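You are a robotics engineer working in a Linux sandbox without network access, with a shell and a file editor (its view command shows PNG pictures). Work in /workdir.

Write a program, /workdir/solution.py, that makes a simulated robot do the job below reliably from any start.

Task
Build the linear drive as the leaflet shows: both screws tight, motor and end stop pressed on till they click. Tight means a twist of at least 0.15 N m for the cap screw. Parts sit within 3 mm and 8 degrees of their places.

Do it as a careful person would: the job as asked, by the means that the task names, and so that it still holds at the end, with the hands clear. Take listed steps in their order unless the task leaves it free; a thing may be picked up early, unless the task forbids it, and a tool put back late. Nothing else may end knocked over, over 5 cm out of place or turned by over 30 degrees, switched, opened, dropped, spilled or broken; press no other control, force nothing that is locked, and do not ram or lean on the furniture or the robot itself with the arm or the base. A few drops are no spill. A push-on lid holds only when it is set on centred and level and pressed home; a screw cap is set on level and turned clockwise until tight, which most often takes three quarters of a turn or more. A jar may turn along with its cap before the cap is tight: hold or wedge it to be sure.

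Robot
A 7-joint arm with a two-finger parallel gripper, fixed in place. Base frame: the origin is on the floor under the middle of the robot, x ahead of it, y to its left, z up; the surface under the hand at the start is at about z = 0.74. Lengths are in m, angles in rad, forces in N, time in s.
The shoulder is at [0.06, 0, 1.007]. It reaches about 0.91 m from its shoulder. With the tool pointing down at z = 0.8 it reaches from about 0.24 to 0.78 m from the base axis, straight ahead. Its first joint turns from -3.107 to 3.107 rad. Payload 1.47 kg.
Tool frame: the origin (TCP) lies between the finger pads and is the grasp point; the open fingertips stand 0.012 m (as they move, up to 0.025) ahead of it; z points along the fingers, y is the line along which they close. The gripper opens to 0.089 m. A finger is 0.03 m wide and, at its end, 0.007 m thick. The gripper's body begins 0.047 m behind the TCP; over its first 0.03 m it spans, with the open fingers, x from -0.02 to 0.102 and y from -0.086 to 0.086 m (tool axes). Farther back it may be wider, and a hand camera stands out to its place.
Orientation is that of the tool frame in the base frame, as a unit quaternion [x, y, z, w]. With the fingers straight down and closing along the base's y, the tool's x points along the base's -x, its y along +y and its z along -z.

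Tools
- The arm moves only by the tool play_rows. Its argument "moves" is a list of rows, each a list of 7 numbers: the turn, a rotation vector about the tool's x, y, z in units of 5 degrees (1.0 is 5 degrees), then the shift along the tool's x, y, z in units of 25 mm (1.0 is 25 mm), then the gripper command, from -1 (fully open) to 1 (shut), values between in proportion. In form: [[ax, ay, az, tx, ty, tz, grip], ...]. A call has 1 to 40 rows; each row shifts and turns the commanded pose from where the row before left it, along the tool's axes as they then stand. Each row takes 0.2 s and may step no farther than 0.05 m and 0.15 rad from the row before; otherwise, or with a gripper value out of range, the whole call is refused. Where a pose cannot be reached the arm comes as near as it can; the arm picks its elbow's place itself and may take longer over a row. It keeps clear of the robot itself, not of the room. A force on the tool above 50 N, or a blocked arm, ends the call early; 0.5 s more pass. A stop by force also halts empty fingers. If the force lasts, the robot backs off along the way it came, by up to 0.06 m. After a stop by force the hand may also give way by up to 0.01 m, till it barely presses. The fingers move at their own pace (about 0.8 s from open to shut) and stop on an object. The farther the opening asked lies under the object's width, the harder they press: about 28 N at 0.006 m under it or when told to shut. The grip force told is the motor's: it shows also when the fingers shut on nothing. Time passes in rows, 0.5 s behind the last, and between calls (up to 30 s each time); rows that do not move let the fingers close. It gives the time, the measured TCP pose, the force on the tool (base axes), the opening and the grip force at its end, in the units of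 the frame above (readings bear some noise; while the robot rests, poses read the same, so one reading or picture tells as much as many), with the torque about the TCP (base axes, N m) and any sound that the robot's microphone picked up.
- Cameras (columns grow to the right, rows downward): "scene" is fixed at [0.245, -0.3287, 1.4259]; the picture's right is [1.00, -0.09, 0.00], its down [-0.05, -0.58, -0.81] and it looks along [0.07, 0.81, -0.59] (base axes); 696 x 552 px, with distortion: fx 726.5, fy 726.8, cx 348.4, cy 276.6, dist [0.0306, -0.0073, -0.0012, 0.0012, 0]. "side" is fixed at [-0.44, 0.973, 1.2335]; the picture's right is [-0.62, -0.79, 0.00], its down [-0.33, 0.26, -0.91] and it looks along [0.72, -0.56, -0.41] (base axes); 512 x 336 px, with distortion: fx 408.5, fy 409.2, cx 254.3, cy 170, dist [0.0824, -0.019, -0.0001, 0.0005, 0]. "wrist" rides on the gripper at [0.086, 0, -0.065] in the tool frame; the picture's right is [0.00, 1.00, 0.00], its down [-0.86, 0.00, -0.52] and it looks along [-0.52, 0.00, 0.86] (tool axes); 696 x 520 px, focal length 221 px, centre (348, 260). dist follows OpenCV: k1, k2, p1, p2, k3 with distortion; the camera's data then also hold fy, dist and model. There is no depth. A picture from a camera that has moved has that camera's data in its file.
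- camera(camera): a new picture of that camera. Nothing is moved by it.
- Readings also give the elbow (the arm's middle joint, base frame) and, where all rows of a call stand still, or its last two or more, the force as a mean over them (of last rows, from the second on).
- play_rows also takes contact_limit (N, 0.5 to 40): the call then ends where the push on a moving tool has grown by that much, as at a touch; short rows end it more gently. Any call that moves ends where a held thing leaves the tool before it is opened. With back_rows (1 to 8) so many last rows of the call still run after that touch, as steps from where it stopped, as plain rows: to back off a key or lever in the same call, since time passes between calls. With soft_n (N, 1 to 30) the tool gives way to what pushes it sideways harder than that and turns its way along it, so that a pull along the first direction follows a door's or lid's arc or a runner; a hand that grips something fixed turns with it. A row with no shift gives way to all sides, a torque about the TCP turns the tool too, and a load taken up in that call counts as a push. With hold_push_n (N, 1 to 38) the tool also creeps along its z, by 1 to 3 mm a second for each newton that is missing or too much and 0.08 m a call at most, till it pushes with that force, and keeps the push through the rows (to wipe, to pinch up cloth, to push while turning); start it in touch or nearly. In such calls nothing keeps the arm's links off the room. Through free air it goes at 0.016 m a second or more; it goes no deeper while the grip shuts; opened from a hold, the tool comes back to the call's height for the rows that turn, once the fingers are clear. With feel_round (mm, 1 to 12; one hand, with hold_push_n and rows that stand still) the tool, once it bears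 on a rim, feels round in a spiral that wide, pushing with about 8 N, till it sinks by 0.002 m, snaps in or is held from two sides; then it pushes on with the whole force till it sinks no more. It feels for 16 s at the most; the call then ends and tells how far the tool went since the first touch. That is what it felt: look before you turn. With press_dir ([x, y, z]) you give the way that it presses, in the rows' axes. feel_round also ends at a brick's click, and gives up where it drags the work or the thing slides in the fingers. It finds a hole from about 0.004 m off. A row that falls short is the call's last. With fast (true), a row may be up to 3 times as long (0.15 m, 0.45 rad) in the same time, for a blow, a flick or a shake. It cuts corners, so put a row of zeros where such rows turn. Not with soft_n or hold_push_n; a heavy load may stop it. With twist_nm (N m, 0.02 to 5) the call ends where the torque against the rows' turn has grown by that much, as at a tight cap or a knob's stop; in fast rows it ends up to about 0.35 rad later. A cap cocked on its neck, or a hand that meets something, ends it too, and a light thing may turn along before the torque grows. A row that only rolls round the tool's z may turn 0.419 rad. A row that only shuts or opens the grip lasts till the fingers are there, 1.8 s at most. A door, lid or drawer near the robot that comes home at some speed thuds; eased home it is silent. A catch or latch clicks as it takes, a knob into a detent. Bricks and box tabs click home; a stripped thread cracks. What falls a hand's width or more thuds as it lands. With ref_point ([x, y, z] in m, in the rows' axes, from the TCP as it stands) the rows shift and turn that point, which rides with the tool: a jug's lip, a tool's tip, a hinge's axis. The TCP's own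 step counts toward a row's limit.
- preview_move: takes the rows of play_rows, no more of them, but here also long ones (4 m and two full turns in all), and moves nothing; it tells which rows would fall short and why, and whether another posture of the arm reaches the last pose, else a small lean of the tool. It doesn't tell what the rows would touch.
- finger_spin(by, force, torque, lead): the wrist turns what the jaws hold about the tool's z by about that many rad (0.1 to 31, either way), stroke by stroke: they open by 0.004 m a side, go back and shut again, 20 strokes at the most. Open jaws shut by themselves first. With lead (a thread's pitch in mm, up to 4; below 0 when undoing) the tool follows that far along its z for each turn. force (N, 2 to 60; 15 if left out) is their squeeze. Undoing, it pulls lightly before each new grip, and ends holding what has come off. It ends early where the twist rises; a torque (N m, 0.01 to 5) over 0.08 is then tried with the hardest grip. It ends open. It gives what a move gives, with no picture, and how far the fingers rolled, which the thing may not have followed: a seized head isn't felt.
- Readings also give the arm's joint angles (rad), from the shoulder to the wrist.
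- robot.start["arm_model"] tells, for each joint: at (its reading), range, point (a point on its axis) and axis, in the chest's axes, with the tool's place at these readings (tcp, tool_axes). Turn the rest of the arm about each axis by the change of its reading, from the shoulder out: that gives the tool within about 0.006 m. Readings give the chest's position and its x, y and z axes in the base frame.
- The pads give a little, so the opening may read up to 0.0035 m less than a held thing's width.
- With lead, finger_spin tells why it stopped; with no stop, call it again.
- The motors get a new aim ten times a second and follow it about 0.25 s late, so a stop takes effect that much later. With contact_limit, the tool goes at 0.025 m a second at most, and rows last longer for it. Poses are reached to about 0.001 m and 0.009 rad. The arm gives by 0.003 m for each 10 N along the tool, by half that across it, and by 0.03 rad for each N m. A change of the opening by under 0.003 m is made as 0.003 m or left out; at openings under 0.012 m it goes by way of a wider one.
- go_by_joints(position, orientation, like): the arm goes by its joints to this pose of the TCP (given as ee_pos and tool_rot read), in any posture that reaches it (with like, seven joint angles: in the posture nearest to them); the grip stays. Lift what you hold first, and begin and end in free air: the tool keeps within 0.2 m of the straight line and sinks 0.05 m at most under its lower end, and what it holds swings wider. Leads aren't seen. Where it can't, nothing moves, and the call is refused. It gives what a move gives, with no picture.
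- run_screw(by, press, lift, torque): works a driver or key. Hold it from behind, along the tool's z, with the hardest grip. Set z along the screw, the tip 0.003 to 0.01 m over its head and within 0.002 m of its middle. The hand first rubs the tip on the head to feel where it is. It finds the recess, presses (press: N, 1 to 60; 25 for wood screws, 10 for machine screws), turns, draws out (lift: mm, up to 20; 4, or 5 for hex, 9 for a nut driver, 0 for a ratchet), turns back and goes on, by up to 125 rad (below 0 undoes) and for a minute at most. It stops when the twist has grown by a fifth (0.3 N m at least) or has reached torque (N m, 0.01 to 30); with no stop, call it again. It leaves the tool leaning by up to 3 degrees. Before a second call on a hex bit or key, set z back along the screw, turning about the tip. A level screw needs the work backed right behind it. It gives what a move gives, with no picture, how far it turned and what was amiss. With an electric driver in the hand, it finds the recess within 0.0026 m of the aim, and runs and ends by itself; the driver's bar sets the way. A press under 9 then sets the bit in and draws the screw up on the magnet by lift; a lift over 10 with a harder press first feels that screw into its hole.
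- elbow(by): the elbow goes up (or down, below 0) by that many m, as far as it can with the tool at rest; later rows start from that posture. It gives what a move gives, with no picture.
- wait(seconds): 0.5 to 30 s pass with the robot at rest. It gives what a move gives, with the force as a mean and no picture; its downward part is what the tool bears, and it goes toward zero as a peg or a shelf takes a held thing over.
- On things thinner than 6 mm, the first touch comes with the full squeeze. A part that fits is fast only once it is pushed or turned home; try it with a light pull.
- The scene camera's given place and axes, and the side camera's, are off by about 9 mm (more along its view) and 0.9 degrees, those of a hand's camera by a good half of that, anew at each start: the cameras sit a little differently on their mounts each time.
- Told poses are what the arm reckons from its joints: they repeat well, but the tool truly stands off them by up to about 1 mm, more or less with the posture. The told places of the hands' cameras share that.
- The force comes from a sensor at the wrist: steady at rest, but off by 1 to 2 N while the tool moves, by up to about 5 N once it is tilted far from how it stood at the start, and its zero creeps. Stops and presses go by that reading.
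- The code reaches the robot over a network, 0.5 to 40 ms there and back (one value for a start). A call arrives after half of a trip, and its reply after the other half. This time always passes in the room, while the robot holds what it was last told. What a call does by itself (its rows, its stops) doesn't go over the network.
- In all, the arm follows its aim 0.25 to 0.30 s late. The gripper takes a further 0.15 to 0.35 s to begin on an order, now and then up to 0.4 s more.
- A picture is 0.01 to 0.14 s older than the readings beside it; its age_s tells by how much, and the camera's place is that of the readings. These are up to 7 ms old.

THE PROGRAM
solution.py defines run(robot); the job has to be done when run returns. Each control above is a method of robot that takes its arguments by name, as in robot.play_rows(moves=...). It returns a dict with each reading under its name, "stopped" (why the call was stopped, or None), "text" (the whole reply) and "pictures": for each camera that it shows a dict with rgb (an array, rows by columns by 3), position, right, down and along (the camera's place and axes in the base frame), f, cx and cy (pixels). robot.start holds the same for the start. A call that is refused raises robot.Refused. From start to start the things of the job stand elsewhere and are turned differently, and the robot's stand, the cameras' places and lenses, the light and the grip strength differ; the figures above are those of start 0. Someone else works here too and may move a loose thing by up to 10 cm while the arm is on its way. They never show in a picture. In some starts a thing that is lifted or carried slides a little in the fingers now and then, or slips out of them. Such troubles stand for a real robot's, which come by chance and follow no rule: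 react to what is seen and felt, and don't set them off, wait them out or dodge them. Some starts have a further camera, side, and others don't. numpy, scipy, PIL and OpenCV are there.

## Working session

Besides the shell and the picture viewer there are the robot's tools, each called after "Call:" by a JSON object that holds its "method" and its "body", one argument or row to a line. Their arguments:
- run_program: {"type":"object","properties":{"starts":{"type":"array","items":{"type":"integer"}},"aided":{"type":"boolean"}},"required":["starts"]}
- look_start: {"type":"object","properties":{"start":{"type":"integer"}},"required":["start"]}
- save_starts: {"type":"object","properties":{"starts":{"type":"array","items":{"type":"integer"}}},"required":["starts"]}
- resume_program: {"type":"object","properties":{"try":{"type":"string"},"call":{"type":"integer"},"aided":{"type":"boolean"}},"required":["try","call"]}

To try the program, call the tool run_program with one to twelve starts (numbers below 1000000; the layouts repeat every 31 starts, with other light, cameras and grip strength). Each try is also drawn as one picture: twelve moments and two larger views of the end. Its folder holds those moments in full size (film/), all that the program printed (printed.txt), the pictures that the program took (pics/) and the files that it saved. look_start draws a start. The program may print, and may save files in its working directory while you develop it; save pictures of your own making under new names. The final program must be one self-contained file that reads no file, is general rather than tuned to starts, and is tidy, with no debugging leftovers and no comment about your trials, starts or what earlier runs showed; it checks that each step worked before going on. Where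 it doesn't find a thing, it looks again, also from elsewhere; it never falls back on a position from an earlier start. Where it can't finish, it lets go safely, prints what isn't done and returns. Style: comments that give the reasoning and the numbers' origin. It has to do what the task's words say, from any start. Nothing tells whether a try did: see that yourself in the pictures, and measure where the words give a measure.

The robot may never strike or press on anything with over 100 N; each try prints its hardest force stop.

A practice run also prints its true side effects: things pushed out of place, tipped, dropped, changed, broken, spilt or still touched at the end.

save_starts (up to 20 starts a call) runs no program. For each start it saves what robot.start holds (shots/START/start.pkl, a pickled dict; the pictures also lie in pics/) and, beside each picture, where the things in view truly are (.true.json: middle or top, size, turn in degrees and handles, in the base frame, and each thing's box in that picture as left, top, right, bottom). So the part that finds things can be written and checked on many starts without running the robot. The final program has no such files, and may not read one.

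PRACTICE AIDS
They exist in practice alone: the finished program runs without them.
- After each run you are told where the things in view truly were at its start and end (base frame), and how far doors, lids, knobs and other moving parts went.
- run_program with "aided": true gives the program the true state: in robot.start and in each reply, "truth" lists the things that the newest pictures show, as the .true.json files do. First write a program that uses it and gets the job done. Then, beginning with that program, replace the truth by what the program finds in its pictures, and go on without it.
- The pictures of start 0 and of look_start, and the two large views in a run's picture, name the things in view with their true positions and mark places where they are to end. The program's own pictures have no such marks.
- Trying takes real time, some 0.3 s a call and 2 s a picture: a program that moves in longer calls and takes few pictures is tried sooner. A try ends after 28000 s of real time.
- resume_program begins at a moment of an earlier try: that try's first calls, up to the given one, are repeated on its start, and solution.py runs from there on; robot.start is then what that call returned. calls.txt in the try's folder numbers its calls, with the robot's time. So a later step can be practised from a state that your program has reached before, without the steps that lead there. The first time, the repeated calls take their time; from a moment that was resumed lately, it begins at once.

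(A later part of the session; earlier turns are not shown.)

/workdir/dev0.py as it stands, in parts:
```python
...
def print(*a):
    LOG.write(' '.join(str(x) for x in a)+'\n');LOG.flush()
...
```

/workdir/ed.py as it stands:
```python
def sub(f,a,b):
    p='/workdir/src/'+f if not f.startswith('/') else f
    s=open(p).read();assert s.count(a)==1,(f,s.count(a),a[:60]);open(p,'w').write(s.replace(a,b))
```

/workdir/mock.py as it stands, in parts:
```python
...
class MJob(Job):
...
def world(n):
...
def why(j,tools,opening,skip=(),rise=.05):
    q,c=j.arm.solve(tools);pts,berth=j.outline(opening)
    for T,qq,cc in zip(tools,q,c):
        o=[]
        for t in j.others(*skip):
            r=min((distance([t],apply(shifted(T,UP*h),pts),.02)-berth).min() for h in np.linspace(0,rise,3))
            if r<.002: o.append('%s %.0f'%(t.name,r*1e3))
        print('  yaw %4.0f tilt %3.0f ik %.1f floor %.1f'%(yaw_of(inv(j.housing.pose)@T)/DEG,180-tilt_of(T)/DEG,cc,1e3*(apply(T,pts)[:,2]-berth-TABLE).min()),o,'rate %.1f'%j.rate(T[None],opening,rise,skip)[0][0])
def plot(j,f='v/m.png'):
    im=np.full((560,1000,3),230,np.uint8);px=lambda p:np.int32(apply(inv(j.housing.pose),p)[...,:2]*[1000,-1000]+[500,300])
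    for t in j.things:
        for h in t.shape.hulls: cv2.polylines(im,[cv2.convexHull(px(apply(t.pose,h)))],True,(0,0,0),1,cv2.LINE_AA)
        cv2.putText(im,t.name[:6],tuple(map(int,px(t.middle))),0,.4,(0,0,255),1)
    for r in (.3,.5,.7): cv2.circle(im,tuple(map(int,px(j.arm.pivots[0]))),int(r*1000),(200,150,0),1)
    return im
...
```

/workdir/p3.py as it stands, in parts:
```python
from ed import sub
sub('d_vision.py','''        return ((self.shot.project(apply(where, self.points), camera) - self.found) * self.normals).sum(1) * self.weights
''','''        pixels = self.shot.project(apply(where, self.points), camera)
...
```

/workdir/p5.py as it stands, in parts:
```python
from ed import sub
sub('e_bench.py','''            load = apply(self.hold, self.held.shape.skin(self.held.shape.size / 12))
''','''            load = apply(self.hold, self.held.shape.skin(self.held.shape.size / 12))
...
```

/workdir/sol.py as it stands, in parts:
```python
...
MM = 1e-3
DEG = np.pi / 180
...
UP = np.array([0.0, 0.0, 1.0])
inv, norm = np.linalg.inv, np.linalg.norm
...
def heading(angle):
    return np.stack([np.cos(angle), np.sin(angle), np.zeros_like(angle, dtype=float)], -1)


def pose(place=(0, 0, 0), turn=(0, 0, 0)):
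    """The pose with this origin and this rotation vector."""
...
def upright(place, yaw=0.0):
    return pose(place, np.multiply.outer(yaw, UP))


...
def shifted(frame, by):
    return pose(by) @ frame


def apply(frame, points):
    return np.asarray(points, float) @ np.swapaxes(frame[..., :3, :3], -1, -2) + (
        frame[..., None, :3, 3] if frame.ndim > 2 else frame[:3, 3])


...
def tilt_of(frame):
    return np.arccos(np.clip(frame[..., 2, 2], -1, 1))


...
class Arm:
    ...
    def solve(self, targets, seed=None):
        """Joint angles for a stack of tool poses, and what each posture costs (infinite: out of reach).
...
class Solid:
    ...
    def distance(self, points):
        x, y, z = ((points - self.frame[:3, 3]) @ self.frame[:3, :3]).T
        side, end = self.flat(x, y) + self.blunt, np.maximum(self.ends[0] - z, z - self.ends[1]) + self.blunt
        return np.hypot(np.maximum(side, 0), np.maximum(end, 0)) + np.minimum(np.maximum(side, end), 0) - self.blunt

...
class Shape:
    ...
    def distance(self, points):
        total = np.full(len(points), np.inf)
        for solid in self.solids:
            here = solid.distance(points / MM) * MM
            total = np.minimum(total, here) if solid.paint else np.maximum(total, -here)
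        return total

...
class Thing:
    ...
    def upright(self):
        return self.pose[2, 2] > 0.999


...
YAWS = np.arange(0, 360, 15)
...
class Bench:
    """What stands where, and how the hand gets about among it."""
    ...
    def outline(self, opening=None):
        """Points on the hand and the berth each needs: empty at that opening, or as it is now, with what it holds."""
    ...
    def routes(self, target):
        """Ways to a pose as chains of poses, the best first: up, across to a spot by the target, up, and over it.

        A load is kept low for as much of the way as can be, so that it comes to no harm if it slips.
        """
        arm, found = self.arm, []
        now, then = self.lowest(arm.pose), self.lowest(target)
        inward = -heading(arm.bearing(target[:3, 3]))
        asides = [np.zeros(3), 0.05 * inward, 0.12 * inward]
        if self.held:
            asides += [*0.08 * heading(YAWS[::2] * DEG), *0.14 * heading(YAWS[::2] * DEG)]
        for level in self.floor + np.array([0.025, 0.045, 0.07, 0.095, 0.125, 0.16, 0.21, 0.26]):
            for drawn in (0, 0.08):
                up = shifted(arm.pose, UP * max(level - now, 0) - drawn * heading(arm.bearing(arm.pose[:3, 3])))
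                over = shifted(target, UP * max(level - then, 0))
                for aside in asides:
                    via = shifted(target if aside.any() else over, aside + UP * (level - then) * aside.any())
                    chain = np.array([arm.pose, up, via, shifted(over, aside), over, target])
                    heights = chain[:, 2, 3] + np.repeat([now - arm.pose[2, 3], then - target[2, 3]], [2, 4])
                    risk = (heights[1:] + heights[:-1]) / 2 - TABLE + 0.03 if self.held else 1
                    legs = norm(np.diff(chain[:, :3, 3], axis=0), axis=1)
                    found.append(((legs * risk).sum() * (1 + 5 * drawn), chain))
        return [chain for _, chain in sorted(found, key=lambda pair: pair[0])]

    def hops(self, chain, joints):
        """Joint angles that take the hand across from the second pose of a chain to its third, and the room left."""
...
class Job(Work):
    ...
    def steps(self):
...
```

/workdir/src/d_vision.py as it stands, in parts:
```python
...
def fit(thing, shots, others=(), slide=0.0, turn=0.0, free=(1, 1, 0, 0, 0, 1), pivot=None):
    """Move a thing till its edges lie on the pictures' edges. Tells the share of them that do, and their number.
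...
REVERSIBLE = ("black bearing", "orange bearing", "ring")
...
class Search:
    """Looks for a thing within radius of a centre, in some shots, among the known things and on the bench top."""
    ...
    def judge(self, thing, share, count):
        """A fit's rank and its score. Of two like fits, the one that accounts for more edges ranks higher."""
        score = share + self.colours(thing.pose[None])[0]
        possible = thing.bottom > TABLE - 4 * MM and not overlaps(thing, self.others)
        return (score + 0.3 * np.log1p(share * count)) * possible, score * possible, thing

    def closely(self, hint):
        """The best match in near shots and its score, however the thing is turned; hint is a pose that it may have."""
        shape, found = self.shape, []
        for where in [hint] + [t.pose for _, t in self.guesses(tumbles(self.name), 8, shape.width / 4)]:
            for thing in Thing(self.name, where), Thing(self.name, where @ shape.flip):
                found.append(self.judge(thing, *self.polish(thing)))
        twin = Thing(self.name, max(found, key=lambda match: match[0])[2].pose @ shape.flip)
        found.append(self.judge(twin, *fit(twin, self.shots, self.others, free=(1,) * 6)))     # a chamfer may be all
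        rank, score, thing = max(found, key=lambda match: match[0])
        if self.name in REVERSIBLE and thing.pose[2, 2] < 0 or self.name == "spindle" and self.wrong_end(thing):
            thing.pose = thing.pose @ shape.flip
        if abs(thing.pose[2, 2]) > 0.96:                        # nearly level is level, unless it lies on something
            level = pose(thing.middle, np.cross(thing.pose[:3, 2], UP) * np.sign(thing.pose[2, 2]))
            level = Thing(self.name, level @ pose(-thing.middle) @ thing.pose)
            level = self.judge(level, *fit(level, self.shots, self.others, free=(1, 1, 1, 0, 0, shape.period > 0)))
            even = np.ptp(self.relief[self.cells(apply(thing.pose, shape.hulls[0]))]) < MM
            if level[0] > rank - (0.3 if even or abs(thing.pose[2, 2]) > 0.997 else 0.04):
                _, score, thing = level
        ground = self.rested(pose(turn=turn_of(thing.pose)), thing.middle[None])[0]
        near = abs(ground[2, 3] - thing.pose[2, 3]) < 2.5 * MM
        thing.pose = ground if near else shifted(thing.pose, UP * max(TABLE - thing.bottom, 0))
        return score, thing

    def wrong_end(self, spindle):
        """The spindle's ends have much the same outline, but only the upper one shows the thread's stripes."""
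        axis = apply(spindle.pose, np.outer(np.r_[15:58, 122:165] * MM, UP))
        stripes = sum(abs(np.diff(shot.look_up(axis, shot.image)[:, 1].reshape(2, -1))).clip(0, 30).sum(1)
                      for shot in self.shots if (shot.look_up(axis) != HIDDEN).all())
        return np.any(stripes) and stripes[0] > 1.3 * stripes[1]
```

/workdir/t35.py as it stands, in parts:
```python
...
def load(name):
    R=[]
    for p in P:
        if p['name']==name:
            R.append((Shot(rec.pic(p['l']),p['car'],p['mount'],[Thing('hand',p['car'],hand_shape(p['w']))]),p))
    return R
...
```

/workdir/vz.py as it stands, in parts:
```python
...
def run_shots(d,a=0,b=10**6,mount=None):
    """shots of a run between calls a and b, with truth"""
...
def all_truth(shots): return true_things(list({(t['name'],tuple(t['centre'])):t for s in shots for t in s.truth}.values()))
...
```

```bash
cd /workdir && sed -n 80,238p src/c_shapes.py; cat x2.py; cat fin.py
```

```text
    def distance(self, points):
        total = np.full(len(points), np.inf)
        for solid in self.solids:
            here = solid.distance(points / MM) * MM
            total = np.minimum(total, here) if solid.paint else np.maximum(total, -here)
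        return total

    def paint(self, points):
        """The paint at each point; none outside."""
        names = np.full(len(points), "", object)
        for solid in self.solids:
            names[solid.distance(points / MM) < 0] = solid.paint or ""
        return names

    def rims(self):
        """Points on the edges and the edges' directions: of four spots round such a point, one lies in the part,
        or two of different paint."""
        found = []
        for solid in self.solids:
            for height in (solid.low, solid.high):
                points, along = solid.ring(height, self.gap)
                axis = solid.frame[:3, 2]
                spots = np.sort([self.paint((points + i * axis + j * np.cross(along, axis)) * MM)
                                 for i in (-0.2, 0.2) for j in (-0.2, 0.2)], 0)
                keep = (spots[1] == "") & (spots[2] != spots[3])
                found.append((points[keep] * MM, along[keep]))
        return tuple(map(np.vstack, zip(*found)))

    def edges(self, eye):
        """The rims, and the lines where a wall turns away from an eye at this place."""
        found = [self.rims]
        for solid in self.solids:
            axis = solid.frame[:3, 2]
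            for height, end in ((solid.low, -axis), (solid.high, axis)) if solid.blunt else ():
                points, along = solid.ring(height, self.gap / 2)
                side, out = np.cross(along, axis), unit(np.cross(along, eye / MM - points))
                keep = (out @ end) * (out * side).sum(1) > 0    # a rounded rim shows only where it is the outline
                points += solid.blunt * (out * np.sign(out @ end)[:, None] - end - side)
                found.append((points[keep] * MM, along[keep]))
            if solid.paint and solid.high - solid.low > 3 * self.gap:
                foot, along = solid.ring(solid.low, 0.3)
                facing = (np.cross(along, axis) * (eye / MM - foot)).sum(1) > 0
                rise = np.arange(self.gap, solid.high - solid.low - self.gap / 2, self.gap)
                points = (foot[facing != np.roll(facing, 1), None] + rise[:, None] * axis).reshape(-1, 3) * MM
                points = points[abs(self.distance(points)) < 0.05 * MM]
                found.append((points, np.tile(axis, (len(points), 1))))
        return tuple(map(np.vstack, zip(*found)))

    @functools.cache
    def skin(self, gap, out=0.0):
        """Points about gap apart on the surface, or that far out from it."""
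        spans = [np.arange(a - out - gap / 3, b + out + gap, gap) for a, b in zip(self.low, self.high)]
        points = np.stack(np.meshgrid(*spans), -1).reshape(-1, 3)
        points = points[abs(self.distance(points) - out) < 0.6 * gap]
        for _ in range(3):
            here = self.distance(points)
            slope = np.stack([self.distance(points + 1e-5 * axis) - here for axis in np.eye(3)], 1)
            points = points - unit(slope) * (here - out)[:, None]
        return points[abs(self.distance(points) - out) < 0.1 * MM]


def bearing(radius, height, seal_out, seal_in, bore, seal):
    return Shape(rod(radius, 1, height - 1, "steel"), rod(radius - 1, 0, height, "steel"),
                 rod(seal_out, 0, height, seal), rod(seal_in, 0, height, "steel"), rod(bore, 0, height, None))


ALONG_X, ALONG_Y = (0, np.pi / 2, 0), (np.pi / 2, 0, 0)
SPINDLE_AXIS, PINION_AXIS = -20.0, 32.5             # on the housing's x; the gears' pitch radii add up to 52.5
SCREW_HOLES, DOWELS = [(57.3, 36.9), (-57.3, -36.9)], [(-57.3, 36.9), (57.3, -36.9)]
NEST = slab(97.5, 61.5, 0, 5, "dark"), slab(77.6, 58, 5, 17.5, "dark"), slab(69, 49, 5, 17.5, None)
HOUSING = (slab(68, 48, 5, 46.5, "light", corner=8), rod(41.1, 16, 46.5, None, SPINDLE_AXIS),
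           rod(28.05, 16, 46.5, None, 32.7), *[rod(4.1, 25, 46.5, None, *at) for at in SCREW_HOLES],
           rod(18, 11, 16, None, SPINDLE_AXIS), rod(9, 16, 22, "light", PINION_AXIS),
           rod(4, 22, 32, "steel", PINION_AXIS), *[rod(3, 46.5, 54.8, "steel", *at) for at in DOWELS])
SHAPES = {
    "nest": Shape(*NEST, period=np.pi),
    "housing": Shape(*HOUSING, period=2 * np.pi),
    "housing in its nest": Shape(*NEST, *HOUSING, period=2 * np.pi),
    "leaflet": Shape(slab(210, 1, 0, 306, "print", turn=(-np.pi / 6, 0, 0)), period=2 * np.pi),
    "robot": Shape(rod(85, 0, 350, "light")),
    "spindle stand": Shape(slab(62.8, 27.8, 0, 5, "dark", 35), rod(17, 5, 47, "dark"), rod(16.5, 5, 23, "dark", 70),
                           rod(11, 5, 47, None), rod(5, 5, 23, None, 70), period=2 * np.pi),
    "key stand": Shape(slab(55.8, 46.8, 0, 4, "blue", 0, -24.8), slab(17.4, 17.4, 4, 43.7, "blue", corner=4),
                       slab(53, 18, 4, 20, "blue", 0, -51, corner=4), rod(5, 4, 43.7, None),
                       *[rod(4.5, 4, 20, None, x, -51) for x in (-17.5, 17.5)], period=2 * np.pi),
    "black bearing": bearing(17.5, 11, 14.65, 10.4, 7.5, "dark"),
    "orange bearing": bearing(21, 12, 18, 13.2, 10, "orange"),
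    "gear": Shape(toothed(28, 0, 12, "light"), rod(16.9, 12, 23, "light"), period=np.pi / 14),
    "gear hub": Shape(rod(16.9, 0, 23, "light"), hexagon(8.8, 0, 23, None), period=np.pi / 3),
    "pinion": Shape(toothed(14, 0, 12, "brass"), rod(9.8, 12, 24, "brass"), rod(4.1, 0, 24, None), period=np.pi / 7),
    "spindle": Shape(rod(8, 0, 166.5, "steel"), rod(10, 33, 61, "steel"), rod(6, 166.5, 178.7, "steel"),
                     rod(4.7, 178.7, 180, "steel")),
    "cover": Shape(slab(68, 48, 0, 5, "blue", corner=8), rod(25.7, 5, 15.3, "blue", SPINDLE_AXIS),
                   rod(22.3, 5, 11.4, "blue", PINION_AXIS), rod(21.3, 9, 15.3, None, SPINDLE_AXIS),
                   rod(13, 0, 9, None, SPINDLE_AXIS), rod(19.2, 5, 11.4, None, PINION_AXIS),
                   rod(4.8, 0, 5, None, PINION_AXIS), *[rod(4.2, 0, 5, None, *at) for at in SCREW_HOLES],
                   *[rod(3.1, 0, 5, None, *at) for at in DOWELS], period=2 * np.pi),
    "screw": Shape(rod(4, 0, 13, "dark"), rod(6.5, 13, 21, "dark"), rod(3.3, 17, 21, None)),
    "key": Shape(slab(11, 9, -38, 38, "orange", z=97, turn=ALONG_X, corner=7, blunt=7), rod(3.2, 0, 87, "dark"),
                 period=np.pi),
    "ring": Shape(rod(23, 1.3, 8.7, "red"), rod(21.7, 0, 10, "red"), rod(10.5, 0, 10, None)),
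    "half nut": Shape(half_rod(14.9, 0, 24, "brass"), half_rod(13.3, 24, 26, "brass"), rod(8.8, 0, 26, None),
                      period=2 * np.pi),
    "carriage": Shape(rod(20, 0, 33.3, "green"), rod(15.4, 0, 26, None), rod(8.8, 26, 33.3, None),
                      *[rod(5, *span, "steel", z=17, turn=ALONG_Y) for span in ((-27.5, -20), (20, 27.5))],
                      period=np.pi),
    "motor": Shape(rod(18.6, 15.5, 71, "dark"), rod(16.6, 71, 73, "dark"), rod(4, 0, 15.5, "steel"),
                   rod(6, 73, 76, "steel")),
    "end stop": Shape(rod(13, 0, 15.5, "yellow"), rod(11.2, 15.5, 18, "yellow"), rod(4.8, 0, 13, None)),
}


@functools.cache
def hand_shape(opening):
    """The hand in the tool's frame at an opening in whole mm: body, camera, and each finger with its links."""
    half, tip = opening / 2, fingertip(opening * MM) / MM
    link = np.array([half + 12, tip - 42]), np.array([np.interp(opening, [0, 40, 89], [43, 58, 74]), -60])
    solids = [slab(24.5, 51, -90, -47, "light", 3.5, corner=12), slab(37.5, 51, -160, -85, "light", corner=30),
              slab(12, 16, -125, -88, "dark", -45),
              slab(12, 13, -24, 0, "dark", 85.5, 0, -77.7, turn=(0, -0.55, 0)),
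              slab(8, 10, -56, 0, "dark", 80, 0, -95, turn=(0, 0.94, 0))]
    for side in (-1, 1):
        (y, z), (dy, dz) = link[0], link[1] - link[0]
        solids += [slab(15.5, 3.5, tip - 9, tip, "dark", 0, side * (half + 3.5)),
                   slab(15.5, 6.5, tip - 42, tip - 9, "dark", 0, side * (half + 6.5)),
                   slab(9, 11, -4, np.hypot(dy, dz) + 8, "dark", 0, side * y, z,
                        turn=(-side * np.arctan2(dy, dz), 0, 0))]
    return Shape(*solids)


class Thing:
    def __init__(self, name, where, shape=None):
        self.name, self.pose, self.shape = name, where, shape or SHAPES[name]
        self.fixed = False                          # a fixture, or a part that is built in
        self.checked = False                        # it has been looked at from near by since it was last touched

    @property
    def middle(self):
        return apply(self.pose, self.shape.middle)

    @property
    def bottom(self):
        return apply(self.pose, np.vstack(self.shape.hulls))[:, 2].min()

    @property
    def upright(self):
        return self.pose[2, 2] > 0.999


def distance(things, points, limit):
    """From each point to the nearest of the things, up to a limit; below 0 inside one."""
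    total = np.full(len(points), limit)
    for thing in things:
        local = apply(inv(thing.pose), points)
        near = ((local > thing.shape.low - limit) & (local < thing.shape.high + limit)).all(1)
        if near.any():
            total[near] = np.minimum(total[near], thing.shape.distance(local[near]))
    return total
# ---- dev logging
import traceback as _tb
_N={'small black ball bearing':'black bearing','white gear wheel':'gear','brass pinion':'pinion','short threaded spindle':'spindle','blue housing cover':'cover','large orange ball bearing':'orange bearing','red buffer ring':'ring','bronze half nut':'half nut','green nut carriage':'carriage','cap screw':'screw','yellow end stop':'end stop','black motor':'motor','gear housing':'housing','tee handled hex key':'key'}
def _err(job,name,where,t=None):
    seen=getattr(job.robot,'seen',None) or []
    c=[t for t in seen if _N.get(t['name'])==name]
    if not c: return '(unseen)'
    sh=SHAPES[name];m=apply(where,{'housing':(0,0,.0299)}.get(name,sh.middle))
    t=min(c,key=lambda t:norm(t['centre']-m));d=(m-t['centre'])*1e3
    dy=np.degrees(wrap(yaw_of(where)-np.radians(t['yaw']),sh.period)) if sh.period else 0
    return '(%.1f %.1f %.1f|%.0f tilt %.0f/%s)'%(*d,dy,np.degrees(tilt_of(where)),t.get('tilt'))
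def _T(job): return '%d %.0fs'%(job.robot.n,job.robot.last['time_s'])
def _wrap(cls,name,after=None,before=None):
    f=getattr(cls,name)
    def g(s,*a,**k):
        if before: before(s,*a,**k)
        try: r=f(s,*a,**k)
        except (Trouble,Stuck) as e:
            if not getattr(e,'logged',0): log('   !!',_T(s) if hasattr(s,'robot') else '',name,repr(e));e.logged=1
            raise
        if after: after(s,r,*a,**k)
        return r
    setattr(cls,name,g)
_fit0=fit;_lastfit=[0,0]
def fit(*a,**k):
    r=_fit0(*a,**k);_lastfit[:]=r;return r
_settle0=settle;_lastsettle=[0]
def settle(*a,**k):
    _lastsettle[0]=_settle0(*a,**k);return _lastsettle[0]
_wrap(Search,'roughly',lambda s,r,*a:s.radius<.5 or not r or r[0][0]<SURE and 1 and log('   rough',s.name,[(round(float(a),2),t.middle.round(3).tolist()) for a,t in r[:3]]))
_wrap(Search,'closely',lambda s,r,*a:log('   closely',s.name,'%.2f'%r[0],r[1].middle))
def _b_install(s,name,*a,**k): s.robot.tag=name;log(_T(s),'INSTALL',name)
_wrap(Work,'install',before=_b_install)
def _lean(w): return np.degrees(np.arcsin(w[2,0]))
def _b_pick(s,t,way):
    w=t.pose@way.tool;log(' ',_T(s),'pick',t.name,t.middle,'w %.0f lean %.0f cost %.1f'%(way.width*1e3,_lean(w),way.cost))
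_wrap(Bench,'pick',lambda s,r,t,*a,**k:log('   picked w %.4f F %.0f err'%(s.arm.width,s.arm.reply['finger_force']),_err(s,t.name,t.pose),'share %.2f'%_lastsettle[0]),_b_pick)
def _b_ch(s): s._h=s.hold
def _a_ch(s,r):
    d=s.hold@inv(s._h);log('   ',_T(s),'hold err',_err(s,s.held.name,s.arm.pose@s.hold),'' if np.allclose(d,np.eye(4)) else 'SLID %s %.1f'%((s.hold-s._h)[:3,3]*1e3,turn_of(d)[1]/DEG))
_wrap(Bench,'check_hold',_a_ch,_b_ch)
_wrap(Work,'insert',lambda s,r,seat,p:log('   ',_T(s),'inserted h %.1f'%(1e3*((s.arm.pose@s.hold)[2,3]-seat.goals[p,2,3])),'lean %.0f'%_lean(s.arm.pose),'guide',_err(s,s.guide.name,s.guide.pose)))
def _b_la(s,t): log('  ',_T(s),'LOOK AGAIN',t.name,t.middle,'lastfit %.2f %d'%tuple(_lastfit),_err(s,t.name,t.pose))
_wrap(Work,'look_again',lambda s,r,t:log('  ',_T(s),'found',t.name,t.middle,_err(s,t.name,t.pose)),_b_la)
_wrap(Work,'inspect',lambda s,r,t,seat,*a:log('    inspect',r,'%.2f'%_lastfit[0],'seat',_err(s,t.name,seat.goals[np.argmin(abs(yaw_of(inv(seat.goals)@t.pose)))])))
_wrap(Job,'measure_gear',lambda s,r,g,*a:log('    gear',_err(s,'gear',g.pose)))
_wrap(Job,'measure_spindle',lambda s,r:log('    spindle',_err(s,'spindle',pose(s.the('spindle').pose[:3,3],np.cross(UP,s.lean)))))
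_wrap(Work,'shift',before=lambda s,t,*a:log('  SHIFT',t.name))
_wrap(Work,'clear_way',before=lambda s,t,*a:log('  CLEAR WAY',t.name))
_wrap(Work,'put_aside',before=lambda s:log('  PUT ASIDE',s.held.name))
_wrap(Job,'press_on',lambda s,r,*a:log('    click',s.arm.heard.split()))
_seam0=seam
def seam(*a):
    r=_seam0(*a);log('    seam %.1f'%(r/DEG),[t['yaw'] for t in _R[0].seen or [] if 'half' in t['name']],'housing %.0f'%(yaw_of(a[1])/DEG));return r
_R=[0]
_wrap(Job,'squeeze',lambda s,r,*a:log('    squeeze',r[0]))
_wrap(Job,'tighten',lambda s,r,t,h:log('   ',_T(s),'tight',_err(s,'screw',t.pose)))
_wrap(Job,'orange_bearing',lambda s,r:log('    patted',_err(s,'orange bearing',s.the('orange bearing').pose)))
_wrap(Bench,'travel');_wrap(Work,'place');_wrap(Work,'persist')
_play0=Arm.play
def _play(s,rows,**o):
    if 'press_dir' in o:
        a=s.pose;r=_play0(s,rows,**o);log('      RUB' if len(rows)>20 else '      press',o['hold_push_n'],((s.pose-a)[:3,3]*1e3).round(1),s.force,s.reply.get('heard'),r);return r
    if 'twist_nm' not in o: return _play0(s,rows,**o)
    a=s.pose;r=_play0(s,rows,**o);t=o['ref_point']
    log('      stroke',s.robot.n,len(rows),'from',(apply(a,t)*1e3).round(1),'to',(apply(s.pose,t)*1e3).round(1),'yaw %.0f'%(yaw_of(inv(a)@s.pose)/DEG),'T',s.reply['ft_torque'][2],s.reply.get('heard') or '',(r or '')[:40]);return r
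Arm.play=_play
_note0=Arm.note
def _note(s,reply):
    if 'turned' in reply: log('      screw:',reply['stopped'],'turned %.1f z %.4f w %.4f'%(reply['turned'] or 0,reply['ee_pos'][2],reply['gripper_width']))
    return _note0(s,reply)
Arm.note=_note
def _a_survey(s,r):
    log(_T(s),'surveyed; mount',(inv(s.told_mount)@s.mount)[:3,3]*1e3,turn_of(inv(s.told_mount)@s.mount)/DEG)
    s.robot.seen=list(s.robot.all.values())
    log('   ',*[t.name[:4]+_err(s,t.name,t.pose).split('|')[0] for t in s.things if t.name in _N.values()])
_wrap(Job,'survey',_a_survey)
_shoot0=Bench.shoot
def _shoot(s,picture=None):
    n=len(s.strayed);r=_shoot0(s,picture)
    for t in getattr(s.robot,'seen',None) or []: s.robot.all[(t['name'],tuple(t['centre']))]=t
    for t in s.strayed[n:]: log('    STRAYED',t.name,_err(s,t.name,t.pose))
    return r
Bench.shoot=_shoot
if globals().get('SKIP_TIGHTEN'): Job.tighten=lambda s,screw,h:None
import glob as _gl
def _dump(j,step):
    ix=lambda t:j.things.index(t) if t in j.things else None
    st=dict(step=step,n=j.robot.n,time=j.robot.last['time_s'],ee=list(j.robot.last['ee_pos']),things=[(t.name,t.pose,t.fixed,t.checked) for t in j.things],housing=ix(j.housing),guide=ix(j.guide),built=[ix(t) for t in j.built],
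        strayed=[ix(t) for t in j.strayed],plain={k:getattr(j,k) for k in('mount','told_mount','top','floor','lean')},arm={k:getattr(j.arm,k) for k in('opening',)},start={k:v for k,v in j.robot.start.items() if k in('arm_model','chest position')},last=j.robot.last)
    _pk.dump(st,open('state_%d.pkl'%j.robot.n,'wb'));log('STEP',j.robot.n,step)
def _find_state(r):
    if not r.start['time_s']: return None
    for f in sorted(_gl.glob('/workdir/runs/*/state_*.pkl'),reverse=True):
        st=_pk.load(open(f,'rb'))
        if abs(st['time']-r.start['time_s'])<(3 if globals().get('LOOSE_MATCH') else 1.0) and norm(np.array(st['ee'])-r.start['ee_pos'])<4e-4 and f.split('/')[-2].split('start')[1].split('_')[0]==_os.getcwd().split('start')[1].split('_')[0]: log('resumed',f);return st
    raise SystemExit('no state %s %s'%(r.start['time_s'],r.start['ee_pos']))
_init0=Job.__init__
def _init(j,r):
    j.st=st=_find_state(r)
    if st:
        r.n=st['n'];r.start={**st['last'],**st['start'],**r.start};r.last=r.start
        if 'wrist' not in (r.start.get('pictures') or {}): r.start['pictures']={'wrist':dict(position=[0,0,0],right=[1,0,0],down=[0,1,0],along=[0,0,1])}
    _init0(j,r)
    if st:
        j.things=[]
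        for n,p,f,c in st['things']: j.add(Thing(n,p),f).checked=c
        j.housing,j.guide=j.things[st['housing']],j.things[st['guide']];j.built=[j.things[i] for i in st['built']];j.strayed=[j.things[i] for i in st['strayed']]
        j.__dict__.update(st['plain']);j.arm.__dict__.update(st['arm'])
Job.__init__=_init
_steps0=Job.steps
def _steps(j):
    out={};S=_steps0(j);names=list(S)
    def mk(n):
        def f():
            if j.housing: _dump(j,n)
            if n==globals().get('STOP_AT'): raise SystemExit
            try: return S[n]()
            except Exception as e:
                if not isinstance(e,(Trouble,Stuck)): log(_tb.format_exc())
                else: log('STUCK',repr(e))
                raise
        return f
    return {n:mk(n) for n in names[names.index(j.st['step']) if j.st else 0:]}
Job.steps=_steps
_run0=run
def run(robot):
    r=_R[0]=Rec(robot);r.all={};r.seen=None
    try: _run0(r)
    except SystemExit as e: print('exit',e)
    except Exception: log(_tb.format_exc());print(_tb.format_exc()[-300:])
    import resource
    log('END',r.n,r.last['time_s'],'cpu %.0f'%_tm.process_time(),'MB',resource.getrusage(0).ru_maxrss//1024)
# final places in the housing's frame from the last truths of aided runs
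from vz import *
import glob,sys
for d in sorted(glob.glob(f'runs/{sys.argv[1]}_start*'),key=lambda d:int(d.split('start')[1])):
    d=d.split('/')[1];L=[l for l in rec.load(d) if l['name']=='camera' and l['out'].get('truth')]
    last={}
    for l in L[-12:]:
        names={t['name'] for t in l['out']['truth']}
        for n in names: last[n]=[t for t in l['out']['truth'] if t['name']==n]
    if 'gear housing' not in last: print(d,'?');continue
    h=last['gear housing'][0];H=upright(h['centre'],np.radians(h['yaw']));o=[]
    for n,x in (('short threaded spindle',-20),('yellow end stop',-20),('green nut carriage',-20),('red buffer ring',-20),('large orange ball bearing',-20),('black motor',32.5)):
        for t in last.get(n,[]):
            p=apply(inv(H),t['centre'])*1e3-[x,0,0];o.append('%s %4.1f %4.1f z%.1f'%(n.split()[-1][:4],p[0],p[1],t['centre'][2]*1e3))
    print(d,' | '.join(o))
```

```bash
cd /workdir && cat > e9.py <<'E'
from ed import sub
sub('d_vision.py','''        twin = Thing(self.name, max(found, key=lambda match: match[0])[2].pose @ shape.flip)
        found.append(self.judge(twin, *fit(twin, self.shots, self.others, free=(1,) * 6)))     # a chamfer may be all
        rank, score, thing = max(found, key=lambda match: match[0])
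        if self.name in REVERSIBLE and thing.pose[2, 2] < 0 or self.name == "spindle" and self.wrong_end(thing):
            thing.pose = thing.pose @ shape.flip
        if abs(thing.pose[2, 2]) > 0.96:                        # nearly level is level, unless it lies on something
            level = pose(thing.middle, np.cross(thing.pose[:3, 2], UP) * np.sign(thing.pose[2, 2]))
            level = Thing(self.name, level @ pose(-thing.middle) @ thing.pose)
            level = self.judge(level, *fit(level, self.shots, self.others, free=(1, 1, 1, 0, 0, shape.period > 0)))
            even''','''        rank, score, thing = max(found, key=lambda match: match[0])
        if self.name in REVERSIBLE and thing.pose[2, 2] < 0 or self.name == "spindle" and self.wrong_end(thing):
            thing.pose = thing.pose @ shape.flip
        if abs(thing.pose[2, 2]) > 0.96:                        # nearly level is level, unless it lies on something
            level = pose(thing.middle, np.cross(thing.pose[:3, 2], UP) * np.sign(thing.pose[2, 2]))
            levels = [Thing(self.name, level @ pose(-thing.middle) @ thing.pose)]
            if self.name == "half nut":                         # only a chamfer tells its top from its bottom
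                levels += [Thing(self.name, shifted(levels[0].pose @ shape.flip, UP * by * MM)) for by in (-2, 0, 2)]
            level = max((self.judge(t, *fit(t, self.shots, self.others, free=(1, 1, 1, 0, 0, shape.period > 0)))
                         for t in levels), key=lambda match: match[0])
            even''')
E
python e9.py && python build.py && cat > t69.py <<'E'
from vz import *
import sys,re,glob
ev=[]
for f in sorted(glob.glob('runs/03[6-9]*/log.txt')+glob.glob('runs/040*/log.txt')):
    for l in open(f):
        m=re.match(r'\s*(\d+) \d+s found half nut \[(.*?)\].*tilt (\d+)/(\d+)',l)
        if m and m.group(4) in('0','180'): ev.append((f.split('/')[1],int(m.group(1)),np.array(m.group(2).split(),float),m.group(3),m.group(4)))
for d,n,c,got,tr in ev:
    S=run_shots(d,n-22,n)[-3:];TT=all_truth(S);t=min([t for t in TT if t.name=='half nut'],key=lambda t:norm(np.array(t.t['centre'])-c))
    O=[o for o in TT if o is not t and o.t['tilt']<5];se=Search('half nut',S,O,c,.015)
    r=[]
    for yaw,fl in ((16,0),(40,1),(-30,0)):
        hint=upright(t.middle,yaw*DEG)@pose(-t.middle)@t.pose@(t.shape.flip if fl else np.eye(4))
        sc,g=se.closely(hint);r.append('%.2f tilt %.0f d %.1f'%(sc,tilt_of(g.pose)/DEG,1e3*norm(g.middle-t.t['centre'])))
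    print(d,n,'got',got,'true',tr,r,flush=True)
E
time python t69.py
```

```text
038_start163 776 got 0 true 0 ['1.85 tilt 0 d 1.0', '1.85 tilt 0 d 1.0', '1.85 tilt 0 d 1.0']
038_start171 1204 got 0 true 0 ['1.85 tilt 0 d 0.7', '1.85 tilt 0 d 0.7', '1.85 tilt 0 d 0.7']
038_start172 1404 got 0 true 0 ['1.81 tilt 0 d 0.2', '1.81 tilt 0 d 0.2', '1.81 tilt 0 d 0.2']
039_start191 774 got 0 true 0 ['1.87 tilt 0 d 0.2', '1.87 tilt 0 d 0.2', '1.87 tilt 0 d 0.2']
039_start208 965 got 0 true 0 ['1.72 tilt 0 d 0.5', '1.72 tilt 0 d 0.5', '1.72 tilt 0 d 0.5']
039_start208 996 got 0 true 0 ['1.70 tilt 0 d 0.6', '1.70 tilt 0 d 0.6', '1.70 tilt 0 d 0.6']
039_start212 961 got 0 true 0 ['1.63 tilt 0 d 0.7', '1.63 tilt 0 d 0.7', '1.63 tilt 0 d 0.7']
039_start213 692 got 0 true 0 ['1.90 tilt 0 d 0.3', '1.90 tilt 0 d 0.3', '1.90 tilt 0 d 0.3']
040_start205 735 got 0 true 0 ['1.88 tilt 0 d 0.7', '1.88 tilt 0 d 0.7', '1.88 tilt 0 d 0.7']
040_start205 797 got 0 true 0 ['1.86 tilt 0 d 0.4', '1.86 tilt 0 d 0.4', '1.86 tilt 0 d 0.4']
040_start237 755 got 180 true 0 ['1.80 tilt 0 d 0.6', '1.80 tilt 0 d 0.6', '1.80 tilt 0 d 0.6']
040_start237 908 got 0 true 0 ['1.90 tilt 0 d 0.8', '1.90 tilt 0 d 0.8', '1.90 tilt 0 d 0.8']
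040_start246 743 got 180 true 180 ['1.65 tilt 180 d 0.6', '1.65 tilt 180 d 0.6', '1.65 tilt 180 d 0.6']
040_start246 791 got 180 true 180 ['1.87 tilt 180 d 0.3', '1.87 tilt 180 d 0.3', '1.87 tilt 180 d 0.3']
040_start246 912 got 0 true 0 ['1.68 tilt 0 d 0.5', '1.66 tilt 0 d 0.5', '1.66 tilt 0 d 0.5']
real	7m44.625s
user	7m41.129s
sys	0m1.859s
```

```bash
cd /workdir && (timeout 560 python mock.py "range(0,31,2)" > m1.txt 2>&1 &) ; timeout 560 python mock.py "range(1,31,2)" > m2.txt 2>&1; sleep 5; cat m1.txt m2.txt
```

```text
0 | 56s 
2 | 58s 
4 >half:0.6 | 57s 1
6 | 75s 
8 >moto:0.2 >half:0.6 | 133s 
10 >cove:0.8 >half:0.4 | 107s 6
12 >cove:0.8 | 68s 
1 [there is no free way for the hand.] ring:2.0 ring:3.0 ring:4.0 ring:5.0 ring:6.0 ring:7.0 ring:8.0 ring:9.0 ring:10.0 ring:11.0 ring:12.0 ring:13.0 ring:14.0 ring:15.0 ring:16.0 ring:17.0 ring:18.0 ring:19.0 ring:20.0 ring:21.0 ring:22.0 ring:23.0 ring:24.0 STUCK the ringthere is no free way for the hand | 90s 
3 half:2.2 | 55s 
5 >scre:2.9 | 96s 1
7 >cove:0.9 >scre:1.8 >scre:1.2 | 105s 
9 cove:4.2 [there is no free way for the hand.] | 62s 
11 >scre:1.9 >scre:1.4 | 66s 
```

```bash
cd /workdir && (timeout 900 python mock.py "range(13,31)" > m1.txt 2>&1 &) ; cat > t70.py <<'E'
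from mock import *
import mock
j=world(1);sol.print=lambda *a:print(*a)
tr=Bench.travel
def travel(s,target,joints):
    try: tr(s,target,joints)
    except Trouble as e:
        print('FAIL held',s.held and s.held.name,'from',s.arm.pose[:3,3],s.arm.joints,'to',target[:3,3],joints,'opening',s.arm.opening,s.arm.width)
        rs=[s.hops(c,joints)[1] for c in s.routes(target)];print(np.array(rs)*1e3)
        pickle.dump(dict(pose=s.arm.pose,joints=s.arm.joints,target=target,tj=joints,things=[(t.name,t.pose) for t in s.things],w=s.arm.width),open('dbg.pkl','wb'))
        traceback.print_stack(limit=6)
        why(s,s.arm.pose[None],s.arm.width,rise=0.0);why(s,target[None],s.arm.width,rise=0.0)
        cv2.imwrite('v/m.png',plot(s))
        raise SystemExit
MJob.travel=travel
for name,step in list(j.steps().items())[1:]: print(name);step()
E
python t70.py
```

```text
the black bearing
the gears
the spindle
the cover
setting in the screws
tightening the screws
the orange bearing
the ring
FAIL held None from [0.391 0.5   0.971] [ 1.27   0.744 -0.012  1.098 -0.694  1.701 -1.045] to [0.541 0.531 0.819] [ 1.035  1.244 -0.02   0.76  -0.682  1.259 -1.262] opening 0.056 0.056
[   -8.559    -8.559    -5.442    -0.266 -1000.       -9.418    -8.282    -9.885 -1000.    -1000.    -1000.       -9.782   -11.611   -11.611   -11.611 -1000.    -1000.    -1000.    -1000.
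   -20.31  -1000.    -1000.    -1000.    -1000.       -8.26     -8.26    -11.1     -10.66     -8.284   -10.474    -8.32  -1000.    -1000.      -11.611   -11.611   -12.022   -11.693 -1000.
 -1000.    -1000.    -1000.      -20.31  -1000.    -1000.    -1000.    -1000.    -1000.    -1000.   ]
  yaw  180 tilt  46 ik 0.0 floor 205.1 [] rate 0.0
  yaw -169 tilt  38 ik 0.3 floor 52.7 [] rate 0.7  File "/workdir/sol.py", line 1374, in persist
    if result := attempt():
  File "/workdir/sol.py", line 1690, in attempt
    self.fetch(thing, way, seat)
  File "/workdir/sol.py", line 1574, in fetch
    self.pick(thing, way)
  File "/workdir/mock.py", line 25, in pick
    s.out.append('%s%s:%.1f'%('>' if s.sh else '',t.name[:4],way.cost));s.arm.next=way.width;Job.pick(s,t,way);s.arm.next=0
  File "/workdir/sol.py", line 1236, in pick
    self.travel(shifted(thing.pose @ way.tool, UP * 0.05), way.take)
  File "/workdir/t70.py", line 11, in travel
    traceback.print_stack(limit=6)
```

```bash
cd /workdir && cat > t71.py <<'E'
from mock import *
j=world(1);D=pickle.load(open('dbg.pkl','rb'))
j.things=[Thing(n,p) for n,p in D['things']];j.arm.pose=D['pose'];j.arm.joints=D['joints'];j.arm.width=D['w']
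arm=j.arm
for chain in j.routes(D['target'])[:14]:
    stops,room=j.hops(chain,D['tj'])
    print('room %.1f'%(room*1e3),chain[:,:3,3].round(3).tolist())
    ends,cost=arm.solve(chain[1:],np.array([arm.joints]+[D['tj']]*4));print('   cost',cost,ends[:,3])
    if stops is None: continue
    seq=np.vstack([ends[:1],stops]);swing=np.linspace(seq[:-1],seq[1:],9,axis=1).reshape(-1,7);T=arm.chain(swing)[0]
    pts,berth=j.outline()
    for t in j.things:
        r=(distance([t],apply(T,pts).reshape(-1,3),.02).reshape(len(T),-1)-berth).min(1)
        if r.min()<.004: print('    swing',t.name,r*1e3)
    for nm,(a,b) in dict(up=(0,1),down=(5,4),over=(4,3),via=(3,2)).items():
        leg=shifted(chain[a],np.linspace(0,(chain[b]-chain[a])[:3,3],10))
        for t in j.things:
            r=(distance([t],apply(leg,pts).reshape(-1,3),.02).reshape(10,-1)-berth).min(1)
            if r.min()<.004: print('    ',nm,t.name,r*1e3)
E
python t71.py
```

```text
room -8.6 [[0.391, 0.5, 0.971], [0.391, 0.5, 0.971], [0.541, 0.531, 0.819], [0.541, 0.531, 0.819], [0.541, 0.531, 0.819], [0.541, 0.531, 0.819]]
   cost [0.007 0.325 0.325 0.325 0.325] [1.098 0.779 0.779 0.779 0.779]
    swing spindle [15.     5.192 -3.508 -6.831 -8.559 -5.151 12.745 15.    15.   ]
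room -8.6 [[0.391, 0.5, 0.971], [0.391, 0.5, 0.971], [0.541, 0.531, 0.819], [0.541, 0.531, 0.819], [0.541, 0.531, 0.819], [0.541, 0.531, 0.819]]
   cost [0.007 0.325 0.325 0.325 0.325] [1.098 0.779 0.779 0.779 0.779]
    swing spindle [15.     5.192 -3.508 -6.831 -8.559 -5.151 12.745 15.    15.   ]
room -5.4 [[0.391, 0.5, 0.971], [0.391, 0.5, 0.971], [0.541, 0.531, 0.837], [0.541, 0.531, 0.837], [0.541, 0.531, 0.837], [0.541, 0.531, 0.819]]
   cost [0.007 0.332 0.332 0.332 0.325] [1.098 0.772 0.772 0.772 0.779]
    swing spindle [15.     5.754 -2.404 -3.58  -4.274 -5.442 12.215 15.    15.   ]
room -0.3 [[0.391, 0.5, 0.971], [0.391, 0.5, 0.971], [0.541, 0.531, 0.862], [0.541, 0.531, 0.862], [0.541, 0.531, 0.862], [0.541, 0.531, 0.819]]
   cost [0.007 0.356 0.356 0.356 0.325] [1.098 0.749 0.749 0.749 0.779]
    swing spindle [15.     6.207 -0.266  0.178  0.897  5.088 13.613 15.    15.   ]
room -1000.0 [[0.391, 0.5, 0.971], [0.391, 0.5, 0.971], [0.541, 0.531, 0.892], [0.541, 0.531, 0.892], [0.541, 0.531, 0.892], [0.541, 0.531, 0.819]]
   cost [0.007   inf   inf   inf 0.325] [1.098 0.695 0.695 0.695 0.779]
room -9.4 [[0.391, 0.5, 0.971], [0.391, 0.5, 0.971], [0.507, 0.494, 0.837], [0.507, 0.494, 0.837], [0.541, 0.531, 0.837], [0.541, 0.531, 0.819]]
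   cost [0.007 0.005 0.005 0.332 0.325] [1.098 1.246 1.246 0.772 0.779]
    swing spindle [15.    11.857 -1.75  -7.114 -6.011 -9.418 -6.909 -1.795  0.993]
     over spindle [15.    15.    15.    15.    15.    15.    15.    11.359  5.996  0.993]
     via spindle [0.993 0.993 0.993 0.993 0.993 0.993 0.993 0.993 0.993 0.993]
room -8.3 [[0.391, 0.5, 0.971], [0.391, 0.5, 0.971], [0.507, 0.494, 0.862], [0.507, 0.494, 0.862], [0.541, 0.531, 0.862], [0.541, 0.531, 0.819]]
   cost [0.007 0.005 0.005 0.356 0.325] [1.098 1.235 1.235 0.749 0.779]
    swing spindle [15.    12.748  2.219 -2.044  0.898 -8.282 -4.647 -0.357  7.316]
room -9.9 [[0.391, 0.5, 0.971], [0.391, 0.5, 0.971], [0.507, 0.494, 0.812], [0.507, 0.494, 0.819], [0.541, 0.531, 0.819], [0.541, 0.531, 0.819]]
   cost [0.007 0.005 0.005 0.325 0.325] [1.098 1.25  1.25  0.779 0.779]
    swing housing [15.    15.    15.    15.    15.    15.    15.    15.     0.394]
    swing spindle [15.    10.991 -2.995 -7.387 -6.009 -9.885 -7.042 -3.897 -2.081]
    swing cover [15.    15.    15.    15.    15.    15.    15.    13.325  0.392]
    swing screw [15.    15.    15.    15.    15.    15.    15.     0.497 -2.894]
     over spindle [15.    15.    15.    15.    15.    15.    14.529  8.983  3.443 -2.082]
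     over cover [15.    15.    15.    15.    15.    14.054 10.216  8.215  4.473  1.121]
     over screw [15.    15.    15.    15.    15.    14.617  9.657  4.455 -0.984 -0.841]
     via housing [6.262 5.403 4.545 3.688 2.833 1.984 1.153 0.453 0.394 0.394]
     via spindle [-2.082 -2.082 -2.082 -2.082 -2.082 -2.082 -2.082 -2.082 -2.082 -2.082]
     via cover [1.121 0.437 0.394 0.394 0.394 0.394 0.394 0.394 0.649 0.391]
     via screw [-0.841 -0.258 -0.607 -1.468 -2.329 -1.576 -1.487 -2.348 -2.894 -2.894]
room -1000.0 [[0.391, 0.5, 0.971], [0.391, 0.5, 0.971], [0.507, 0.494, 0.892], [0.507, 0.494, 0.892], [0.541, 0.531, 0.892], [0.541, 0.531, 0.819]]
   cost [0.007 0.005 0.005   inf 0.325] [1.098 1.212 1.212 0.695 0.779]
room -1000.0 [[0.391, 0.5, 0.971], [0.391, 0.5, 0.971], [0.541, 0.531, 0.927], [0.541, 0.531, 0.927], [0.541, 0.531, 0.927], [0.541, 0.531, 0.819]]
   cost [0.007   inf   inf   inf 0.325] [1.098 0.569 0.569 0.569 0.779]
room -1000.0 [[0.391, 0.5, 0.971], [0.391, 0.5, 0.971], [0.507, 0.494, 0.927], [0.507, 0.494, 0.927], [0.541, 0.531, 0.927], [0.541, 0.531, 0.819]]
   cost [0.007 0.005 0.005   inf 0.325] [1.098 1.17  1.17  0.569 0.779]
room -9.8 [[0.391, 0.5, 0.971], [0.391, 0.5, 0.971], [0.507, 0.494, 0.792], [0.507, 0.494, 0.819], [0.541, 0.531, 0.819], [0.541, 0.531, 0.819]]
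   cost [0.007 0.005 0.005 0.325 0.325] [1.098 1.247 1.25  0.779 0.779]
    swing housing [15.    15.    15.    15.    15.    15.    15.     1.153 -3.57 ]
    swing spindle [15.     9.94  -3.93  -9.782 -8.188 -9.631 -6.094 -3.257 -2.468]
    swing cover [15.    15.    15.    15.    15.    15.    15.    -1.741 -7.195]
    swing screw [15.    15.    15.    15.    15.    15.     7.074 -1.79  -3.919]
     over spindle [15.    15.    15.    15.    15.    15.    14.529  8.983  3.443 -2.082]
     over cover [15.    15.    15.    15.    15.    14.054 10.216  8.215  4.473  1.121]
     over screw [15.    15.    15.    15.    15.    14.617  9.657  4.455 -0.984 -0.841]
     via housing [ 6.262  3.191  0.403  0.394  0.394 -2.065 -2.065 -2.065 -2.629 -3.57 ]
     via spindle [-2.082 -2.082 -2.082 -2.082 -2.082 -2.082 -2.082 -2.456 -2.468 -2.468]
     via cover [ 1.121  0.394  0.411 -1.108 -1.086 -1.481 -2.493 -2.603 -4.723 -7.194]
     via screw [-0.841 -1.968 -2.487 -2.894 -2.744 -3.252 -3.373 -4.653 -4.653 -3.919]
room -11.6 [[0.391, 0.5, 0.971], [0.391, 0.5, 0.971], [0.461, 0.442, 0.837], [0.461, 0.442, 0.837], [0.541, 0.531, 0.837], [0.541, 0.531, 0.819]]
   cost [0.007 0.006 0.006 0.332 0.325] [1.098 1.646 1.646 0.772 0.779]
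    swing spindle [ 15.     15.     10.543   4.838  -5.555 -10.282  -9.289 -10.66  -11.611]
    swing screw [15. 15. 15. 15. 15. 15. 15. 15.  3.]
     over spindle [ 15.     15.     15.     10.275  -1.462  -7.775  -9.541 -11.373  -9.889 -11.611]
     over screw [15.    15.    15.    11.424  5.193  4.76  13.808 15.     7.425  3.   ]
     via spindle [-11.611 -11.611 -11.611 -11.611 -11.611 -11.611 -11.611 -11.611 -11.611 -11.611]
     via screw [3. 3. 3. 3. 3. 3. 3. 3. 3. 3.]
room -11.6 [[0.391, 0.5, 0.971], [0.391, 0.5, 0.971], [0.461, 0.442, 0.862], [0.461, 0.442, 0.862], [0.541, 0.531, 0.862], [0.541, 0.531, 0.819]]
   cost [0.007 0.006 0.006 0.356 0.325] [1.098 1.637 1.637 0.749 0.779]
    swing spindle [ 15.     15.     13.377   7.397  -0.711  -8.755  -5.692  -8.515 -11.611]
     over spindle [ 15.     15.     15.     15.      5.201  -5.775  -9.541 -11.373  -9.889 -11.611]
     via spindle [-11.611 -11.611 -11.611 -11.611 -11.611 -11.611 -11.611 -11.611 -11.611 -11.611]
```

View /workdir/v/m.png

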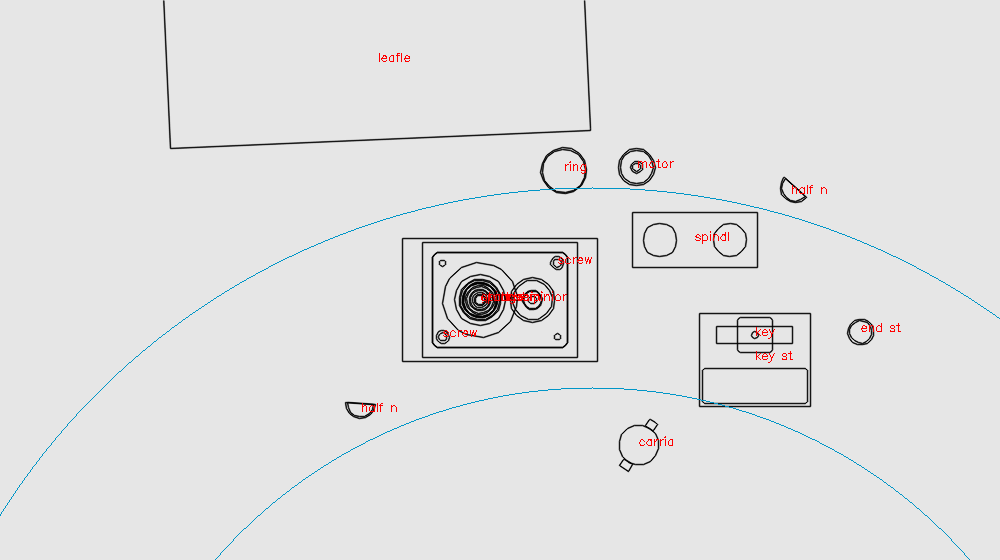

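```bash
cd /workdir && cat > e9.py <<'E'
from ed import sub
sub('e_bench.py','''        asides = [np.zeros(3), 0.05 * inward, 0.12 * inward]
        if self.held:
            asides += [*0.08 * heading(YAWS[::2] * DEG), *0.14 * heading(YAWS[::2] * DEG)]
''','''        asides = [np.zeros(3), 0.05 * inward, 0.12 * inward, *0.08 * heading(YAWS[::2] * DEG),
                  *0.14 * heading(YAWS[::2] * DEG)]
''')
E
cp sol.py /tmp/sol_prev.py; python e9.py; cat m1.txt; python build.py && cat > t71.py <<'E'
from mock import *
j=world(1);D=pickle.load(open('dbg.pkl','rb'))
j.things=[Thing(n,p) for n,p in D['things']];j.arm.pose=D['pose'];j.arm.joints=D['joints'];j.arm.width=D['w']
t0=time.time()
for i,chain in enumerate(j.routes(D['target'])):
    stops,room=j.hops(chain,D['tj'])
    if room>.002: print(i,'%.1fs room %.1f'%(time.time()-t0,room*1e3),chain[:,:3,3].round(3).tolist())
print(time.time()-t0)
E
python t71.py | head -30
```

```text
52 1.3s room 2.5 [[0.391, 0.5, 0.971], [0.391, 0.5, 0.971], [0.541, 0.451, 0.862], [0.541, 0.451, 0.862], [0.541, 0.531, 0.862], [0.541, 0.531, 0.819]]
76 1.6s room 7.8 [[0.391, 0.5, 0.971], [0.391, 0.5, 0.971], [0.581, 0.462, 0.862], [0.581, 0.462, 0.862], [0.541, 0.531, 0.862], [0.541, 0.531, 0.819]]
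151 3.0s room 15.0 [[0.391, 0.5, 0.971], [0.391, 0.5, 0.971], [0.611, 0.41, 0.862], [0.611, 0.41, 0.862], [0.541, 0.531, 0.862], [0.541, 0.531, 0.819]]
285 5.6s room 6.0 [[0.391, 0.5, 0.971], [0.347, 0.433, 0.971], [0.581, 0.462, 0.862], [0.581, 0.462, 0.862], [0.541, 0.531, 0.862], [0.541, 0.531, 0.819]]
7.399013996124268
```

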